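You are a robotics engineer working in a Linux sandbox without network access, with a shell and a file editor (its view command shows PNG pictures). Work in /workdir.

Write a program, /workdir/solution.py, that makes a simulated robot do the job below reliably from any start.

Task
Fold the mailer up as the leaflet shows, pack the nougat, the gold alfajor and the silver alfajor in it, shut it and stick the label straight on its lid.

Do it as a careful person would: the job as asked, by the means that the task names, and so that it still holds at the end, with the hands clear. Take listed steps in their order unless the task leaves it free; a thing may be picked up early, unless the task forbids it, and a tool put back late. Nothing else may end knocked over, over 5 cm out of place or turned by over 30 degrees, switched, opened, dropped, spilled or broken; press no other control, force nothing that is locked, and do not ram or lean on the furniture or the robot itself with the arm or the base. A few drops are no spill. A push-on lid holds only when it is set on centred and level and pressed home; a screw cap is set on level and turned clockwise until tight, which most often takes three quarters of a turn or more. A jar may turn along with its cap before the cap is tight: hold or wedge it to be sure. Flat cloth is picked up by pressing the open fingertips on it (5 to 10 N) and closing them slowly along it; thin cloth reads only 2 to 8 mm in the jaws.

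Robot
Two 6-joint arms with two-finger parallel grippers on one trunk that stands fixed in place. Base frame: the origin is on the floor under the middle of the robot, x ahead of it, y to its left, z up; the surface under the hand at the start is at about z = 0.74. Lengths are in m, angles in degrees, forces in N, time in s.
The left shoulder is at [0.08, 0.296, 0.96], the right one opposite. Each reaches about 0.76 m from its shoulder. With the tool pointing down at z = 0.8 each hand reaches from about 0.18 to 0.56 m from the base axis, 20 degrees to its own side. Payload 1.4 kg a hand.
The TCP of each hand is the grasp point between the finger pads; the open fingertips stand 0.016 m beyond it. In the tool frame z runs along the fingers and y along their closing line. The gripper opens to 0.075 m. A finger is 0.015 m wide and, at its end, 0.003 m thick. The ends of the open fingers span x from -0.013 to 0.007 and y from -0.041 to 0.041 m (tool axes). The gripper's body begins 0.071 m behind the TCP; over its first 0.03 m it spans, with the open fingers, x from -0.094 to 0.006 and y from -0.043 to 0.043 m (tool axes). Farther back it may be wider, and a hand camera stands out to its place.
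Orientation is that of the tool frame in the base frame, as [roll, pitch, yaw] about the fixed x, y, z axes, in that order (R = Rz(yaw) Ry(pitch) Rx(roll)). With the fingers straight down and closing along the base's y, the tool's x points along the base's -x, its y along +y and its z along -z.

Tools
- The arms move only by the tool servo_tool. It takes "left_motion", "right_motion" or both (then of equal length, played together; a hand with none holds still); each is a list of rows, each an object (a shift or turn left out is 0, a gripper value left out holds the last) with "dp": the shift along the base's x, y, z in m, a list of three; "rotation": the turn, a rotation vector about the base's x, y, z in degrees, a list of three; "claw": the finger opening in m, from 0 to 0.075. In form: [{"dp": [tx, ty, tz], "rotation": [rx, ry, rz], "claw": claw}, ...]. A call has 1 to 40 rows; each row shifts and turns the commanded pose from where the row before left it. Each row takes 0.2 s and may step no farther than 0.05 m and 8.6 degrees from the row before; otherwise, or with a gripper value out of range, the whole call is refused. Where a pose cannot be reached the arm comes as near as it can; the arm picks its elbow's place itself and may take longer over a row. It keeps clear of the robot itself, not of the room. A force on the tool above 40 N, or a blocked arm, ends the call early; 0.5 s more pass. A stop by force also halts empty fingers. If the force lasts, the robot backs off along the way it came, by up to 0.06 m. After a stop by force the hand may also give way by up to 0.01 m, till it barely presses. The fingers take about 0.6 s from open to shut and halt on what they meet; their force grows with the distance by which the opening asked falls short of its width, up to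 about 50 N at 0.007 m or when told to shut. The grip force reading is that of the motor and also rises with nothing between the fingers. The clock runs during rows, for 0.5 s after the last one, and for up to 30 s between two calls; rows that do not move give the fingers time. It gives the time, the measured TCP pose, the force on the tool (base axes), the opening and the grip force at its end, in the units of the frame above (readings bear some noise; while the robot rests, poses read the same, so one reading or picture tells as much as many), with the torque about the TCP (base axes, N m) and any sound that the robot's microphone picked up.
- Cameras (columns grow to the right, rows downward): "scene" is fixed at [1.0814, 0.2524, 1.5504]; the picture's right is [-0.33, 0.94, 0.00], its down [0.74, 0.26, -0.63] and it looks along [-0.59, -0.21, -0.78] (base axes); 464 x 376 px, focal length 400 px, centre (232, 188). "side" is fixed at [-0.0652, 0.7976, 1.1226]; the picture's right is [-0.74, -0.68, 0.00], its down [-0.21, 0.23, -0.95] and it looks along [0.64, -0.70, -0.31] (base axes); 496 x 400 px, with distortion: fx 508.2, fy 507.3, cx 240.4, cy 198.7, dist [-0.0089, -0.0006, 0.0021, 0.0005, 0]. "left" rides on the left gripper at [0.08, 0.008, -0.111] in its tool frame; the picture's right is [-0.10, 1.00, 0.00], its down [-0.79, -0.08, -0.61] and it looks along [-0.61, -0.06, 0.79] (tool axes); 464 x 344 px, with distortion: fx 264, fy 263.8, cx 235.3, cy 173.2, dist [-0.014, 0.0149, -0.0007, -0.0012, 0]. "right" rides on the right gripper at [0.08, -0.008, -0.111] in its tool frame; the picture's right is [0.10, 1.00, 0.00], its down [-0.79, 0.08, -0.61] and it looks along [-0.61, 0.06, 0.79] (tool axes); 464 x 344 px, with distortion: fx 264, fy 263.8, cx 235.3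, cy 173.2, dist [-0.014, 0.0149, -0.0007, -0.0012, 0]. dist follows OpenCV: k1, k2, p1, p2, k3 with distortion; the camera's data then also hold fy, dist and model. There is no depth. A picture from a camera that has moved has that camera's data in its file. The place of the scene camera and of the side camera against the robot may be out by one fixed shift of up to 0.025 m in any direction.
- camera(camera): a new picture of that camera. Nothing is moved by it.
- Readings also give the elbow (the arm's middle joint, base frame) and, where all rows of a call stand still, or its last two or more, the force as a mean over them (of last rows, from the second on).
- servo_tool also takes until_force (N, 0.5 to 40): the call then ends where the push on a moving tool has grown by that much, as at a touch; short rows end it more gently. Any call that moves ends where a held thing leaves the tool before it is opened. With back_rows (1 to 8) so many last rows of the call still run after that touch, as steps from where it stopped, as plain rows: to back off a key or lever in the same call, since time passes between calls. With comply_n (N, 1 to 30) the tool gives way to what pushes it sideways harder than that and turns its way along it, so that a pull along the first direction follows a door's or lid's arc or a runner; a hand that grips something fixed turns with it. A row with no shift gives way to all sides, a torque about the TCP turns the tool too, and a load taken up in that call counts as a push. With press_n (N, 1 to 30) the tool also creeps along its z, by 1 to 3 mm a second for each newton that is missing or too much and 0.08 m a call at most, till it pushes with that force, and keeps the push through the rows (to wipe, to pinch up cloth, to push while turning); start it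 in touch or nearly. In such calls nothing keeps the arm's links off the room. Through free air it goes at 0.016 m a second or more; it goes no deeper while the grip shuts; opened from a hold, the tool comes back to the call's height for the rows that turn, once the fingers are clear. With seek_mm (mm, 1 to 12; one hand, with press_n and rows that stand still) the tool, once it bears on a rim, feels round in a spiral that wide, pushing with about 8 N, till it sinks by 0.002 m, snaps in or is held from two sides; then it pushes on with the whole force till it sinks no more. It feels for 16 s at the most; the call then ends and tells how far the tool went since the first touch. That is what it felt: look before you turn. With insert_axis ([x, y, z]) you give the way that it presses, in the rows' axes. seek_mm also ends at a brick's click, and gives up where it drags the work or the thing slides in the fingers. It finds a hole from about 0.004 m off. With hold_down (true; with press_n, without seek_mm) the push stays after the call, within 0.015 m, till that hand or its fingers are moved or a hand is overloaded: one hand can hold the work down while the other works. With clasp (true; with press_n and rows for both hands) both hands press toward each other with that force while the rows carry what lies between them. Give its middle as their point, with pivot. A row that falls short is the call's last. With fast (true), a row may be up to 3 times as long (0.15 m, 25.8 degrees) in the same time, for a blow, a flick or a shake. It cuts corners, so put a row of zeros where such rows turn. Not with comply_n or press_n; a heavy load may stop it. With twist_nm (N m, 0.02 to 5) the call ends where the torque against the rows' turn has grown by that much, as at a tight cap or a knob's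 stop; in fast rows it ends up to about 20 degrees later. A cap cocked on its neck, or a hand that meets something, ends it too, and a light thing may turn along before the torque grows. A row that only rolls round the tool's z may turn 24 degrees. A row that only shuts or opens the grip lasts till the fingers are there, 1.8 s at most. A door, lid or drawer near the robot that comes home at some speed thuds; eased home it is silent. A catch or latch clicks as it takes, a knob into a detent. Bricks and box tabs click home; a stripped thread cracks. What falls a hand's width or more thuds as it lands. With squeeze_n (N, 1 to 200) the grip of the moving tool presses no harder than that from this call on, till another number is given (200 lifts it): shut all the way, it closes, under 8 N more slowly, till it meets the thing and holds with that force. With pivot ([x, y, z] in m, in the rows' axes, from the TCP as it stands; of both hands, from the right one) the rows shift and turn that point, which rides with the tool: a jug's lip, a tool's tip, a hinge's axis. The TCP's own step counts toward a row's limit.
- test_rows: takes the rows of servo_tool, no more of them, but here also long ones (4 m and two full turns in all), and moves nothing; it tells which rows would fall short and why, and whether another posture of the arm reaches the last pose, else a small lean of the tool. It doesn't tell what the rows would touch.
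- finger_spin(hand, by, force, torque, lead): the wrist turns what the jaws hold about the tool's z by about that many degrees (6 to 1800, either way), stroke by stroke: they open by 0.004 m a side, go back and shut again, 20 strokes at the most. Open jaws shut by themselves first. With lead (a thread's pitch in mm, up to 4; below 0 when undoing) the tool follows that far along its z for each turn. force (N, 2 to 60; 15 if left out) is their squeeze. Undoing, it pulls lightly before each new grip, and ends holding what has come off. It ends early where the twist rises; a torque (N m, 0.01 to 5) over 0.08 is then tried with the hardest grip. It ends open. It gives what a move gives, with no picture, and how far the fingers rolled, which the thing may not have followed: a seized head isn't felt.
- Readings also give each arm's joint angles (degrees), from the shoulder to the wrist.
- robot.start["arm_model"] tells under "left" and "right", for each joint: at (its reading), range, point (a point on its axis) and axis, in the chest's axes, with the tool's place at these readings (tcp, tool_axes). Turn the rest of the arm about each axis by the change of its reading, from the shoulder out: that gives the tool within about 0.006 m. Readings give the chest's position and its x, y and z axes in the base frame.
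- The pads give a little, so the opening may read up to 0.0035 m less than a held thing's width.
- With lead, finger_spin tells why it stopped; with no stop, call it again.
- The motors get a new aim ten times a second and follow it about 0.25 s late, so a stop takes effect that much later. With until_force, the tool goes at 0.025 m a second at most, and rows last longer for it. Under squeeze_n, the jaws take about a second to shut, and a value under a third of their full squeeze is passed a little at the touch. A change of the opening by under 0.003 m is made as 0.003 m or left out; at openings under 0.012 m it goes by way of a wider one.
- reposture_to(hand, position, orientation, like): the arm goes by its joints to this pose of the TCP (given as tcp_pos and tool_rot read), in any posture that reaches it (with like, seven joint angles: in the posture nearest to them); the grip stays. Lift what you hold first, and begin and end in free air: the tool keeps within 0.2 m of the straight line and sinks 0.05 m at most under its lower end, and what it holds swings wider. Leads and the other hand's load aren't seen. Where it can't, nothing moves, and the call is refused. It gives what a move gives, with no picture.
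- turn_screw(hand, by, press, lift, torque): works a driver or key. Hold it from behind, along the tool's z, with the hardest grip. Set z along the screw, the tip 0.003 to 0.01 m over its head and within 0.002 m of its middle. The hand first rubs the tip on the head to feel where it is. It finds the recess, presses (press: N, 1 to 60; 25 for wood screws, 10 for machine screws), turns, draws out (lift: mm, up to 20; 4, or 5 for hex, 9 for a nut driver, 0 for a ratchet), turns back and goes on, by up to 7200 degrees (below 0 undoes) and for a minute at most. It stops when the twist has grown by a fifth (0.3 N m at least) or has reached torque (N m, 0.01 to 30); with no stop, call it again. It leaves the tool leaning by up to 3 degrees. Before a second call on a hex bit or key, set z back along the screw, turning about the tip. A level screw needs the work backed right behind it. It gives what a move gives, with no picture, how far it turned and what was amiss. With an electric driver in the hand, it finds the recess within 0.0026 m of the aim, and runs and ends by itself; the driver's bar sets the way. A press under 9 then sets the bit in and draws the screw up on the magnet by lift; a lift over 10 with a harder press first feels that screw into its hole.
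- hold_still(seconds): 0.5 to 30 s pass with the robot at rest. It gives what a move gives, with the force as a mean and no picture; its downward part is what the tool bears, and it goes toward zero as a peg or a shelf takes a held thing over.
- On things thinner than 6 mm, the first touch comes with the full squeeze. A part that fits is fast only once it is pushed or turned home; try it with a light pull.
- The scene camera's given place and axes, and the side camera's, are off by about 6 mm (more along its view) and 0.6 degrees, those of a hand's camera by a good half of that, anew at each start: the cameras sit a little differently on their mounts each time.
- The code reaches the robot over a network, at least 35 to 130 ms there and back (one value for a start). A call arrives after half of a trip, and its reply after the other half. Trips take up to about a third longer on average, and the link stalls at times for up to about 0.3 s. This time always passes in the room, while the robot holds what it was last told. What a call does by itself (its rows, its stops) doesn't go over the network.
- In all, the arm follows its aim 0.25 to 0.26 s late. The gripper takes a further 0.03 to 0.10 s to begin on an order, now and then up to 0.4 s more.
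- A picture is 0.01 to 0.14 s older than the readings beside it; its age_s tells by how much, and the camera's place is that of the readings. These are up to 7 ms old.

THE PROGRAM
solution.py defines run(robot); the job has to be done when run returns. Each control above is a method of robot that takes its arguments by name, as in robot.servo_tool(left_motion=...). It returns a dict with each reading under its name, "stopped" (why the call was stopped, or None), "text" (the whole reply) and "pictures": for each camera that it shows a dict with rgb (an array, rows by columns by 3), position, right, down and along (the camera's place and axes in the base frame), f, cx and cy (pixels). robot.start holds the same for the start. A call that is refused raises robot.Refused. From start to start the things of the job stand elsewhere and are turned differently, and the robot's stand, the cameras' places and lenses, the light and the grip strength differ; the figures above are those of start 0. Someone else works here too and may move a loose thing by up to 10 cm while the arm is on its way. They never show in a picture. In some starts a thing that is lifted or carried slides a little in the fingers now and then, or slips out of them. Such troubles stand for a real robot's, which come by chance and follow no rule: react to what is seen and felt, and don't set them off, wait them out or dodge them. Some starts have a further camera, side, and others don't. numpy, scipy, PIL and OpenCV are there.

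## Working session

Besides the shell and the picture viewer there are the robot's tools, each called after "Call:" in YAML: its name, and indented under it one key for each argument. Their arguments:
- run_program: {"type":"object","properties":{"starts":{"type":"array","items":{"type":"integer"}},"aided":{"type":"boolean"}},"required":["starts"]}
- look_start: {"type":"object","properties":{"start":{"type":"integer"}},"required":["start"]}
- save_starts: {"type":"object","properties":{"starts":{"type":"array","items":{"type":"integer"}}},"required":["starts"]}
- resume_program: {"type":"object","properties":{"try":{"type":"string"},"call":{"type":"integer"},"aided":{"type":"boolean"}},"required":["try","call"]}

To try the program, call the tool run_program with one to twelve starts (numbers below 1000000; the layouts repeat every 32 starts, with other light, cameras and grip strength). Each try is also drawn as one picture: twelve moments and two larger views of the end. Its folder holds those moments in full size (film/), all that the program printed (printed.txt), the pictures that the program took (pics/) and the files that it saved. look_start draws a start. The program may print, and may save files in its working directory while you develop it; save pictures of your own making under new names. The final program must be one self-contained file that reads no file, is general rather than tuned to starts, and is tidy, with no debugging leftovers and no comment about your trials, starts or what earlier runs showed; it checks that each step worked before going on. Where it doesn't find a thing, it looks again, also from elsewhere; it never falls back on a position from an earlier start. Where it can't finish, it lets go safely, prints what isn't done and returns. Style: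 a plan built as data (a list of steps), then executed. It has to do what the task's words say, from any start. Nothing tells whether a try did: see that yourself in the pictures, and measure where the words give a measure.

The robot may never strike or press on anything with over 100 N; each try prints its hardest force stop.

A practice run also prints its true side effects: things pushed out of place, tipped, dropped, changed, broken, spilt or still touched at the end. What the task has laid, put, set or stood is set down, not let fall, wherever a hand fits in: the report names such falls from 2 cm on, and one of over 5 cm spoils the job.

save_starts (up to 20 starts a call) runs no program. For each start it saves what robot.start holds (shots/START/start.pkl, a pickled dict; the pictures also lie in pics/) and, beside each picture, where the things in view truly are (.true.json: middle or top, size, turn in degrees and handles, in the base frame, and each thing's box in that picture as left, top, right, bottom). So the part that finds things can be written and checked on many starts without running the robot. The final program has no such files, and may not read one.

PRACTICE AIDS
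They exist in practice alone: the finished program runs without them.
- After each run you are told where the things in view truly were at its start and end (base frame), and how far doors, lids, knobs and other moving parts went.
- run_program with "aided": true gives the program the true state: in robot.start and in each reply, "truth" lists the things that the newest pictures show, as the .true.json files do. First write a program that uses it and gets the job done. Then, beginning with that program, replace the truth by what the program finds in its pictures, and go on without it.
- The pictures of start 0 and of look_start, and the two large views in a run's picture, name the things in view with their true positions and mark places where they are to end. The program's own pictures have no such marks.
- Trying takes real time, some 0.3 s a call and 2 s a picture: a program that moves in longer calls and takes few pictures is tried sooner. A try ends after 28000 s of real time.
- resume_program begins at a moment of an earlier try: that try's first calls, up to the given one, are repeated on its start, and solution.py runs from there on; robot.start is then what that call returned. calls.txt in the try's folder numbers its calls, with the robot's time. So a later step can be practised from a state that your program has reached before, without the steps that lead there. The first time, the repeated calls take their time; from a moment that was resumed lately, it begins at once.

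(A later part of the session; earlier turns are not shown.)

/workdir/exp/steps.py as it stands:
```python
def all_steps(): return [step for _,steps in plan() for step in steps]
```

```bash
cd /workdir && cat src/j_shut.py; cat exp/offline.py
```

```text
# ---------------------------------------------------------------- shutting the lid

LONG_DWELL = 14.0


class Shift(Action):
    """The hand that keeps hold of the finished box takes it to where both hands can work on it."""

    tries = 2
    PLACES = np.array(list(itertools.product(np.arange(0.39, 0.455, 0.01), np.arange(-0.02, 0.125, 0.01), range(-10, 5, 3))))
    OUTLINE = EDGE_POINT[EDGE_OWNER == 0][::4]

    def __init__(self, side):
        self.side = side

    def costs(self, job, places):
        x, y, yaw = places.T
        corners = np.stack([apply(lying(*place), OUTLINES[0]) for place in places])
        handy = ((x - 0.425) / 0.02) ** 2 + (y / 0.025) ** 2 + ((yaw + 4) / 5) ** 2
        return handy + (np.maximum(0.02 - job.inside(corners).min(1), 0) / 0.006) ** 2 + bumping(job, self.OUTLINE, places, 0.035)

    def done(self, job):
        costs = self.costs(job, np.vstack([(*job.mailer.frame[:2, 3], yaw_of(job.mailer.frame)), self.PLACES]))
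        self.goal = lying(*self.PLACES[costs[1:].argmin()])
        trace("shift", costs[0].round(1), costs[1:].min().round(1), self.PLACES[costs[1:].argmin()])  #dev
        return costs[0] < costs.min() + 1

    def perform(self, job):
        hand, motion = job.rig.hands[self.side], self.goal @ inv(job.mailer.frame)
        held, before = hand.held(), hand.tool()
        light = held.but(force=NO_FORCE)
        job.rig.move({hand: [light, light.but(EZ * 0.003), light.carried(motion).but(EZ * 0.003), light.carried(motion), held.carried(motion)]}, 0.08, jaws=False)
        job.follow(hand.tool() @ inv(before))
        job.look(shift=0.015, turn=4, reach=32)


class Flap(Action):
    """Creases the tuck flap in a pinch from the side. The lid leans back meanwhile, which leaves the wrist more of a turn."""

    tries, PEAK, OPENING = 3, {"lid": -11.0, "flap": 98.0}, 0.026

    def done(self, job):
        return job.mailer["flap"] > 45

    def ways(self, job):
        return [(job.other(job.kept[0]), flip) for flip in (1, -1)]

    def ranges(self, job, hand, flip):
        return {"u": (0.272, 0.28, 0.284), "v": (-0.045, 0.045), "aim": (110, 250)}

    def script(self, job, p, hand, flip):
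        mailer = job.mailer
        peak, rest = mailer.folded(self.PEAK), mailer.folded({"lid": 0, "flap": set_after(self.PEAK["flap"])})

        def grip(shape, claw=0.0):
            return Stop(pinching(shape, "flap", p["u"], p["v"], p["aim"], flip), claw, touch=("flap",))

        around, loose = grip(mailer, self.OPENING), grip(rest, self.OPENING)
        return [Moment("start", mailer, {hand: around.back(0.04)}), Moment("around", mailer, {hand: around}), Moment("shut", mailer, {hand: grip(mailer)}),
                *(Moment("fold", shape, {hand: grip(shape)}) for shape in shapes_between(mailer, peak, 28)),
                *(Moment("ease", shape, {hand: grip(shape)}) for shape in shapes_between(peak, rest, 28)),
                Moment("leave", rest, {hand: loose}), Moment("leave", rest, {hand: loose.back(0.04)})]

    def run(self, job, script, hand, flip):
        rig = job.rig
        job.play(script, "around", 0.06)
        job.play(script, "shut", 0.02)
        rig.grip(hand, 0.0)
        trace("  opening", hand.opening)  #dev
        if 0.001 < hand.opening < 0.005:
            job.play(script, "fold", 0.08)
            rig.wait(LONG_DWELL)
            show_move(job, "dwell", [hand])  #dev
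            job.play(script, "ease", 0.1)
            rig.grip(hand, self.OPENING)
            job.play(script, "leave", 0.08)
            job.mailer = script[-1].mailer
        else:
            rig.move({hand: [stop_of(script, "around", hand), script[0].stops[hand]]}, 0.08)
        job.look({"flap": range(0, 90, 10), "lid": range(-10, 40, 8)}, shift=0.01, turn=3, reach=24)


WINGS = tuple(side + " wing" for side in SIDES)


class Wings(Action):
    """Each hand pinches a wing, and together they crease them."""

    tries, PEAK, OPENING = 3, 85.0, 0.024

    def done(self, job):
        return min(job.mailer[wing] for wing in WINGS) > 30

    def ranges(self, job):
        return {side + " " + name: span for side in SIDES for name, span in {"u": (0.185, 0.19, 0.196), "aim": (105, 170)}.items()}

    def script(self, job, p):
        mailer = job.mailer

        def moment(phase, shape, claw=0.0, back=0.0):
            return Moment(phase, shape, {job.rig.hands[side]: Stop(pinching(shape, side + " wing", p[side + " u"], s * 0.114, -s * p[side + " aim"], -s), claw,
                                                                   touch=(side + " wing", side + " wing root")).back(back) for side, s in SIDES.items()})

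        peak, rest = (mailer.folded({"lid": 0, **dict.fromkeys(WINGS, angle)}) for angle in (self.PEAK, set_after(self.PEAK)))
        return [moment("start", mailer, self.OPENING, 0.04), moment("around", mailer, self.OPENING), moment("shut", mailer),
                *(moment("fold", shape) for shape in shapes_between(mailer, peak, 50)), *(moment("ease", shape) for shape in shapes_between(peak, rest, 50)),
                moment("leave", rest, self.OPENING), moment("leave", rest, self.OPENING, 0.04)]

    def run(self, job, script):
        rig, hands = job.rig, list(job.rig.hands.values())
        job.play(script, "around", 0.06)
        job.play(script, "shut", 0.02)
        rig.wait(0.6)
        trace("  opening", [hand.opening for hand in hands])  #dev
        if all(0.001 < hand.opening < 0.005 for hand in hands):
            job.play(script, "fold", 0.08)
            rig.wait(LONG_DWELL)
            show_move(job, "dwell", hands)  #dev
            job.play(script, "ease", 0.1)
            job.play(script, "leave", 0.05)
            job.mailer = script[-1].mailer
        else:
            rig.move({hand: [stop_of(script, "around", hand), script[0].stops[hand]] for hand in hands}, 0.08)
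        job.look(dict.fromkeys(WINGS, range(0, 70, 10)), shift=0.01, turn=3, reach=24)


class Enter(Action):
    """From either side, a fingertip presses the wing in while the other finger gets behind the lid.
    The hands then lower the lid till the wings are well inside the walls."""

    tries, PEAK, LID = 3, 106.0, 54.0

    def done(self, job):
        return min(job.mailer[wing] for wing in WINGS) > 62 and job.mailer["lid"] > 18

    def ranges(self, job):
        return {"aim": (95, 115, 135)}

    def script(self, job, p):
        mailer = job.mailer

        def moment(phase, lid, wing, force, off=0.0, behind=0.008):
            shape, stops = mailer.folded({"lid": lid, **{name: max(wing, mailer[name]) for name in WINGS}}), {}
            for side, s in SIDES.items():
                angle, reach = math.radians(shape[side + " wing"]), np.interp(lid, (30, self.LID), (0.04, 0.032))
                v = 0.0723 + reach * math.cos(angle) + CARD / 2 * math.sin(angle) + off
                fore, rear = reach * math.sin(angle), -CARD / 2 - behind
                tool = pinching(shape, "lid", 0.196, s * v, -s * p["aim"], -s) @ pose((-0.007, -s * (fore + rear) / 2, 0))
                push = force * (-s * mailer.frame[:3, 1] + lid / 90 * shape.poses()[INDEX["lid"], :3, 2])
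                stops[job.rig.hands[side]] = Stop(tool, fore - rear, push, ("lid", side + " wing", side + " wing root"))
            return Moment(phase, shape, stops)

        lid = mailer["lid"]
        return [moment("start", lid, 0, 0, 0.04), moment("near", lid, 0, 0, 0.008), moment("fold", lid, 0, 0),
                *(moment("fold", 2, wing, force) for wing, force in ((65, 0.7), (85, 1.5), (self.PEAK, 2))),
                *(moment("lower", angle, self.PEAK, 2, 0, 0) for angle in np.linspace(2, self.LID, 5)),
                moment("leave", self.LID, 90, 0, 0.012, 0.004), moment("leave", self.LID, 90, 0, 0.04, 0.004)]

    def run(self, job, script):
        hands = list(job.rig.hands.values())
        job.play(script, "near", 0.06)
        job.play(script, "fold", 0.04)
        job.play(script, "lower", 0.06)
        job.rig.wait(LONG_DWELL)
        show_move(job, "dwell", hands)  #dev
        job.play(script, "leave", 0.06)
        job.mailer = script[-1].mailer.folded({"lid": set_after(self.LID), **dict.fromkeys(WINGS, 85)})
        job.look({"lid": range(0, 50, 8)}, shift=0.01, turn=3, reach=24)


class Tuck(Action):
    """One hand bears down on a side wall with one finger and rolls over it, so that its other finger sets the lid's angle.
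    A finger of the other hand sweeps the flap's edge inward and dips in behind the front wall as a shoehorn."""

    tries, OPENING, SPAN, PRESS = 3, 0.04, 0.072, 12.0
    # Phase, lid, flap and the push on the lid; the shoehorn's place before and above the front wall's top, its tilt and its push.
    COURSE = [("hold", 51, 45, 1.2, 0.062, 0.030, -3, 0.0), ("sweep", 51, 45, 1.2, 0.045, 0.030, -3, 0.0), ("sweep", 49, 66, 1.8, 0.035, 0.020, 0, 2.4),
              ("sweep", 45, 85, 2.0, 0.020, 0.012, 2, 3.4), ("sweep", 42, 100, 2.0, 0.005, 0.008, 4, 3.7), ("sweep", 42, 117, 2.0, -0.015, 0.008, 8, 3.9),
              ("dip", 46, 114, 2.5, -0.015, -0.014, 14, 2.6), ("enter", 58, 112, 4.5, -0.014, -0.013, 24, 2.4), ("enter", 68, 112, 4.5, -0.014, -0.011, 28, 2.2),
              ("out", 68, 104, 4.5, -0.006, 0.004, 28, 0.0), ("out", 68, 100, 4.5, 0.025, 0.035, 28, 0.0)]

    def done(self, job):
        return job.mailer["lid"] > 85

    def ways(self, job):
        return [(hand, job.other(hand)) for hand in job.rig.hands.values()]

    def ranges(self, job, guide, holder):
        return {"v": sorted(holder.side * v for v in (0.0, 0.03, 0.032)), "lean": (0, 10, 35), "pitch": (2, 5, 25), "heading": (0, 28)}

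    def script(self, job, p, guide, holder):
        mailer, side = job.mailer, holder.side
        frame = mailer.frame[:3, :3]
        foot, slant = vec(0.007, side * (self.SPAN / 2 + 0.0015), TIP), np.sin(np.radians(p["heading"]))
        ahead = 0.036 - 0.05 * slant
        horn = np.stack(np.broadcast_arrays(np.clip(p["lean"] * 0.002, -0.007, 0.007), guide.side * (self.OPENING / 2 + 0.003), TIP), -1)

        def hold(lid, push=0.0, press=self.PRESS):
            slope = 1 / math.tan(math.radians(lid))
            rise = (ahead * slope + CARD / 2 * (math.hypot(1, slope) - 1)) / (self.SPAN + 0.003)
            roll = np.minimum(np.degrees(np.arctan(slant * slope) + np.arcsin(np.minimum(rise / np.hypot(1, slant * slope), 1))), 53)
            point = apply(mailer.frame, vec(HALF_DEPTH, side * 0.078, HEIGHT + CARD / 2) - scaled(ahead, EX))
            tool = tool_at(point, frame @ rot(EZ, -side * p["heading"]) @ rot(EX, -side * roll) @ facing(0, p["pitch"]), foot)
            force = push * frame @ rot(EY, -lid) @ -EX - press * EZ
            return Stop(tool, self.SPAN, force, ("all",), foot * (1, 1 - 2 * push / (push + press + 1e-9), 1))

        def lead(out, up, tilt, push):
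            point = apply(mailer.frame, np.stack(np.broadcast_arrays(-HALF_DEPTH - out, p["v"], HEIGHT + up), -1))
            tool = tool_at(point, frame @ rot(EY, -tilt) @ facing(-90 * guide.side, p["lean"]), horn)
            return Stop(tool, self.OPENING, push * frame @ rot(EY, 9 - tilt) @ EX, ("lid", "flap", "front"))

        course = [Moment(phase, mailer.folded({"lid": lid, "flap": flap}), {guide: lead(*rest), holder: hold(lid, push)}) for phase, lid, flap, push, *rest in self.COURSE]
        light, shut = hold(mailer["lid"] - 3, 0, 0), mailer.folded({"lid": 90, "flap": 90})
        return [Moment("start", mailer, {guide: course[0].stops[guide].but(-frame[:, 0] * 0.01), holder: light.but(EZ * 0.035)}),
                Moment("near", mailer, {holder: light.but(EZ * 0.006)}), Moment("hold", mailer, {holder: light}), Moment("hold", mailer, {holder: hold(mailer["lid"] - 3)}),
                *course, Moment("shut", shut.folded({"lid": 80}), {holder: hold(80, 5, 8)}), Moment("shut", shut, {holder: hold(90, 9, 5)}),
                Moment("leave", shut, {holder: hold(90, 0, 0)}), Moment("leave", shut, {holder: hold(90, 0, 0).but(EZ * 0.06)})]

    def run(self, job, script, guide, holder):
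        rig = job.rig
        job.play(script, "near", 0.06)
        rig.settle([holder], 0.001, 3)
        job.play(script, "hold", 0.04)
        job.play(script, "sweep", 0.03)
        for further in (0, 0.006, 0.012):
            inward = job.mailer.frame[:3, 0] * further
            rig.move({guide: stop_of(script, "sweep", guide).but(inward)}, 0.03)
            rig.settle([guide], 0.002, 2)
            show_move(job, "settled", [guide, holder])  #dev
            rig.move({guide: stop_of(script, "dip", guide).but(inward)}, 0.02)
            show_move(job, "dipped", [guide, holder])  #dev
            if guide.tool()[2, 3] < guide.goal[2, 3] + 0.011:
                break
        job.play(script, "enter", 0.04)
        job.play(script, "out", 0.05)
        job.mailer = job.mailer.folded({"lid": 68, "flap": 100})
        job.look({"lid": range(40, 80, 8), "flap": range(40, 110, 10)}, shift=0.01, turn=3)
        if job.mailer["flap"] > 85 and job.mailer["lid"] > 58:
            job.play(script, "shut", 0.04)
            rig.wait(LONG_DWELL)
            show_move(job, "dwell", [holder])  #dev
            job.play(script, "leave", 0.06)
            job.mailer = job.mailer.folded({"lid": 90, "flap": 90})
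        else:
            rig.move({holder: [holder.held().but(force=NO_FORCE), script[0].stops[holder]]}, 0.08)
        job.look({"lid": range(30, 90, 8), "flap": range(40, 100, 10)}, shift=0.01, turn=3, reach=24)
exec(open('/workdir/dev.py').read()); exec(open('/workdir/exp/steps.py').read())
def fake_job(s,x=0.39):
    st=start_of(s); T=truth_of(s)
    class R: start=st; Refused=Exception
    rig=Rig(R()); job=Job(rig); job.mailer=Mailer(true_pose(T['mailer'])); true_fixtures(job,T)
    if x: job.mailer.frame[0,3]=x
    return job
EDGES=[.112,.112,.104,.1,.11,.132,.126,.18,.166,.166,.202,.146,.206,.118,.162,.116,.13,.148,.13,.1,.106,.148,.132,.134,.178,.152,.136,.138,.19,.13,.124,.142]
def layout_job(s):
    job=fake_job(s,None); F=job.mailer.frame; T=truth_of(s)
    job.corner=vec(F[0,3]-EDGES[s],max(apply(F,EDGE_POINT)[:,1].max(),job.things['nougat'].frame[1,3]+0.04)+0.03)
    job.label=job.fixtures.pop('label')[0]@pose(r=rot(EZ,90)); job.fixtures['label feeder']=(job.label@pose((0.041,0,-0.0375)),vec(0.06,0.06,0.0375))
    job.fixtures['leaflet']=(pose((F[0,3]+0.27,F[1,3]-0.12,TABLE),rot(EY,27))@pose((0.05,-0.21,0.15)),vec(0.05,0.21,0.15))
    return job
def dry(job,first,last,STEPS=None):
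    out=[]
    for k,a in enumerate((STEPS or all_steps())[:last]):
        if k<4: continue
        if isinstance(a,Release): job.kept.remove(job.rig.hands[a.side]); continue
        if k<first and isinstance(a,(Pry,Carry)) and not getattr(a,'keep',0):
            job.mailer=job.mailer.folded({a.panel:a.enough+4}) if isinstance(a,Pry) else a.rest(job.mailer); continue
        w=0
        for n in range(3):
            worst,p,way=job.plan(a); sc=a.script(job,p,*way); w=max(w,worst)
            for m in sc:
                if m.phase=='later': continue
                job.mailer=m.mailer
                for h,st in m.stops.items(): h.motor=h.solve(st.tool)[0]; h.goal=st.tool; h.claw=float(st.claw); h.load=st.load(); h.touch=st.touch
            if getattr(a,'keep',0) or isinstance(a,(Keep,Hold)): job.kept.append(way[0])
            if isinstance(a,Roll) or a.done(job): break
        out.append((k,w,way[0].name[0]))
    return out
def dry2(job,acts):
    class R: n=0
    if job.rig.robot is None: job.rig.robot=R()
    for a in acts:
        if isinstance(a,Release): job.kept.remove(job.rig.hands[a.side]); continue
        worst,p,way=job.plan(a)
        for m in a.script(job,p,*way):
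            if m.phase=='later': continue
            job.mailer=m.mailer
            for h,st in m.stops.items(): h.motor=h.solve(st.tool)[0]-h.offset; h.goal=st.tool; h.claw=float(st.claw); h.load=st.load(); h.touch=st.touch
        if getattr(a,'keep',0) or isinstance(a,(Keep,Hold)): job.kept.append(way[0])
if __name__=='__main__':
  first,last=map(int,sys.argv[1].split(':'))
  for s in map(int,sys.argv[2:]):
    job=fake_job(s); print('start',s,job.mailer.frame[:2,3],round(yaw_of(job.mailer.frame)))
    dry(job,first,last)
```

```bash
cd /workdir; ls runs | tail -30; nproc; free -g
```

```text
055_start14
056_start14
057_start14
058_start14
059_start14
060_start14
061_start14
062_start14
063_start14
064_start14
065_start14
066_start14
067_start14
068_start14
069_start14
070_start14
071_start104
071_start107
071_start112
071_start114
071_start115
071_start119
071_start122
071_start126
071_start96
071_start98
072_start136
072_start139
072_start147
072_start158
2
               total        used        free      shared  buff/cache   available
Mem:               3           0           3           0           0           3
Swap:              0           0           0
```

```bash
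cd /workdir && cat runs/070_start14/printed.txt | cut -c1-260 | head -60; ls runs/070_start14 runs/070_start14/pics; cat dev.py
```

```text
PLAN Stick label ['right', 0] cost 0.75 worst 0.15 1 slope=20.9 heading=13.8 pitch=11.3 roll=-6.89 call 553
  look [(251, 327), (107, 141), (192, 248)] err 1.2 -1.1 -0.6 lid 92/92 flap 85/88 Lt 88/95 Li 90/86 Llidw 87/88 Rt 86/89 Rlidw 85/89
   label {'centre': [0.443, -0.032, 0.854], 'size': [0.055, 0.085, 0.0], 'yaw': -83.0, 'tilt': 28, 'foot_top_z': [0.835, 0.873]} [0.0, 0.0003]
  near    r off[-1 0 0] F[-0.2 -0.3 0.1] l off[-3 1 -3] F[ 0.  0.2 -0. ] Li86 Llidw88 Lt95 lid92 Rlidw89 flap88 labe[0.444, -0.033, 0.839] M[0.438, -0.012, 0.741] 6
  lay     r off[0 0 1] F[-0.4 -0.5 0.3] Li86 Llidw88 Lt95 lid92 Rlidw89 flap88 labe[0.445, -0.033, 0.832] M[0.438, -0.012, 0.741] 6
   label {'centre': [0.445, -0.033, 0.832], 'size': [0.055, 0.085, 0.0], 'yaw': -84.0, 'tilt': 23, 'foot_top_z': [0.816, 0.848]} [0.0, 0.0003]
  press   l off[-4 1 1] F[ 1. -0.2 -6.6] Li86 Llidw88 Lt95 lid92 Rlidw89 flap88 labe[0.445, -0.034, 0.83] M[0.438, -0.012, 0.741] 6
   label {'centre': [0.445, -0.034, 0.83], 'size': [0.055, 0.085, 0.0], 'yaw': -85.0, 'tilt': 48, 'foot_top_z': [0.814, 0.846]} [0.0, 0.0003]
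  loose   r off[0 1 3] F[-0.2 -0.6 0.4] Li86 Llidw88 Lt95 lid92 Rlidw89 flap88 labe[0.447, -0.034, 0.834] M[0.438, -0.012, 0.741] 6
   label {'centre': [0.448, -0.034, 0.834], 'size': [0.055, 0.085, 0.0], 'yaw': -85.0, 'tilt': 41, 'foot_top_z': [0.814, 0.855]} [0.0, 0.0079]
  out     r off[-1 1 0] F[-0.1 -0.4 0.1] Li86 Llidw88 Lt95 lid92 Rlidw89 flap88 labe[0.44, -0.035, 0.819] M[0.438, -0.012, 0.741] 6
   label {'centre': [0.44, -0.035, 0.819], 'size': [0.055, 0.085, 0.0], 'yaw': -85.0, 'tilt': 10, 'foot_top_z': [0.814, 0.824]} [0.0, 0.0079]
  leave   l off[ 3 -1 7] F[-0.2 -0.3 -2.4] Li86 Llidw88 Lt95 lid92 Rlidw89 flap88 labe[0.44, -0.035, 0.814] M[0.438, -0.012, 0.741] 6
   label {'centre': [0.44, -0.035, 0.814], 'size': [0.055, 0.085, 0.0], 'yaw': -85.0, 'tilt': 3, 'foot_top_z': [0.812, 0.816]} [0.0, 0.0079]
== saved 37 call 589 sim 1191 real 109 {'servo_tool': [8, 41, 0, 1190], 'camera': [27, 23, 27, 0], 'hold_still': [1, 4, 0, 2]}
runs/070_start14:
calls.txt
film
film.png
pics
printed.txt
solution.py
state_37.pkl

runs/070_start14/pics:
628_right.json
628_right.png
631_scene.json
631_scene.png
632_left.json
632_left.png
633_right.json
633_right.png
634_scene.json
634_scene.png
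635_side.json
635_side.png
636_left.json
636_left.png
637_right.json
637_right.png
640_scene.json
640_scene.png
641_side.json
641_side.png
642_left.json
642_left.png
643_right.json
643_right.png
646_scene.json
646_scene.png
647_side.json
647_side.png
648_left.json
648_left.png
649_right.json
649_right.png
651_scene.json
651_scene.png
652_side.json
652_side.png
653_left.json
653_left.png
654_right.json
654_right.png
656_scene.json
656_scene.png
657_side.json
657_side.png
658_left.json
658_left.png
659_right.json
659_right.png
661_scene.json
661_scene.png
662_side.json
662_side.png
663_left.json
663_left.png
664_right.json
664_right.png
import pickle,json,glob,os,sys,time
for f in sorted(glob.glob('/workdir/src/*.py')): exec(compile(open(f).read(),f,'exec'))
exec(open('/workdir/devhead.py').read())
def truth_of(s):
    T={}
    for f in glob.glob(f'/workdir/shots/{s}/pics/*.true.json'):
        for t in json.load(open(f))['things']: T.setdefault(t['name'],t)
    return T
def start_of(s): return pickle.load(open(f'/workdir/shots/{s}/start.pkl','rb'))
def true_frame(m): return pose([*m['centre'][:2],0.7415],rot(EZ,m['yaw']+90))
def overlay(view,mailer,scale=2,flip=False):
    img=cv2.resize(view.rgb.astype('u1'),None,fx=scale,fy=scale,interpolation=cv2.INTER_CUBIC)
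    hid=cv2.resize(view.hidden,None,fx=scale,fy=scale); cs,_=cv2.findContours(hid,cv2.RETR_LIST,cv2.CHAIN_APPROX_NONE); cv2.drawContours(img,cs,-1,(90,90,255),1)
    if mailer is not None:
        poses=mailer.poses(); P=np.einsum("nij,nj->ni",poses[EDGE_OWNER,:3,:3],EDGE_POINT)+poses[EDGE_OWNER,:3,3]
        f,r=cast(poses,view.pose[:3,3],P); uv,z=view.project(P); vis=(r>1-0.005/np.maximum(z,.01))&(z>0.02)
        for u in uv[vis]: cv2.circle(img,tuple(np.round((u+.5)*scale-.5).astype(int)),0,(255,255,0),-1)
        o,pts,px,n,w=outline_in(view,poses)
        if len(px):
            off,found,seen=find_rims(view,px,n,3)
            for u,f in zip(px,found&(abs(off)<1.5)): cv2.circle(img,tuple(np.round((u+.5)*scale-.5).astype(int)),1,(0,255,0) if f else (255,0,0),-1)
    return np.ascontiguousarray(img[::-1,::-1]) if flip else img
def tile(imgs,path,cols=2,labels=None):
    h=max(i.shape[0] for i in imgs); w=max(i.shape[1] for i in imgs); W=np.zeros((h*((len(imgs)+cols-1)//cols),w*cols,3),'u1')
    for k,i in enumerate(imgs):
        W[h*(k//cols):h*(k//cols)+i.shape[0],w*(k%cols):w*(k%cols)+i.shape[1]]=i
        if labels: cv2.putText(W,str(labels[k]),(w*(k%cols)+3,h*(k//cols)+14),0,0.5,(255,255,0))
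    cv2.imwrite(path,W[...,::-1])
```

```bash
cd /workdir && python3 - <<'E'
import cv2,numpy as np
fs=['628_right','631_scene','632_left','633_right','640_scene','642_left','661_scene','663_left','664_right']
ims=[cv2.resize(cv2.imread(f'runs/070_start14/pics/{f}.png'),(464,344)) for f in fs]
cv2.imwrite('v/a.png',np.vstack([np.hstack(ims[i:i+3]) for i in (0,3,6)]))
E
```

```text
(no output)
```

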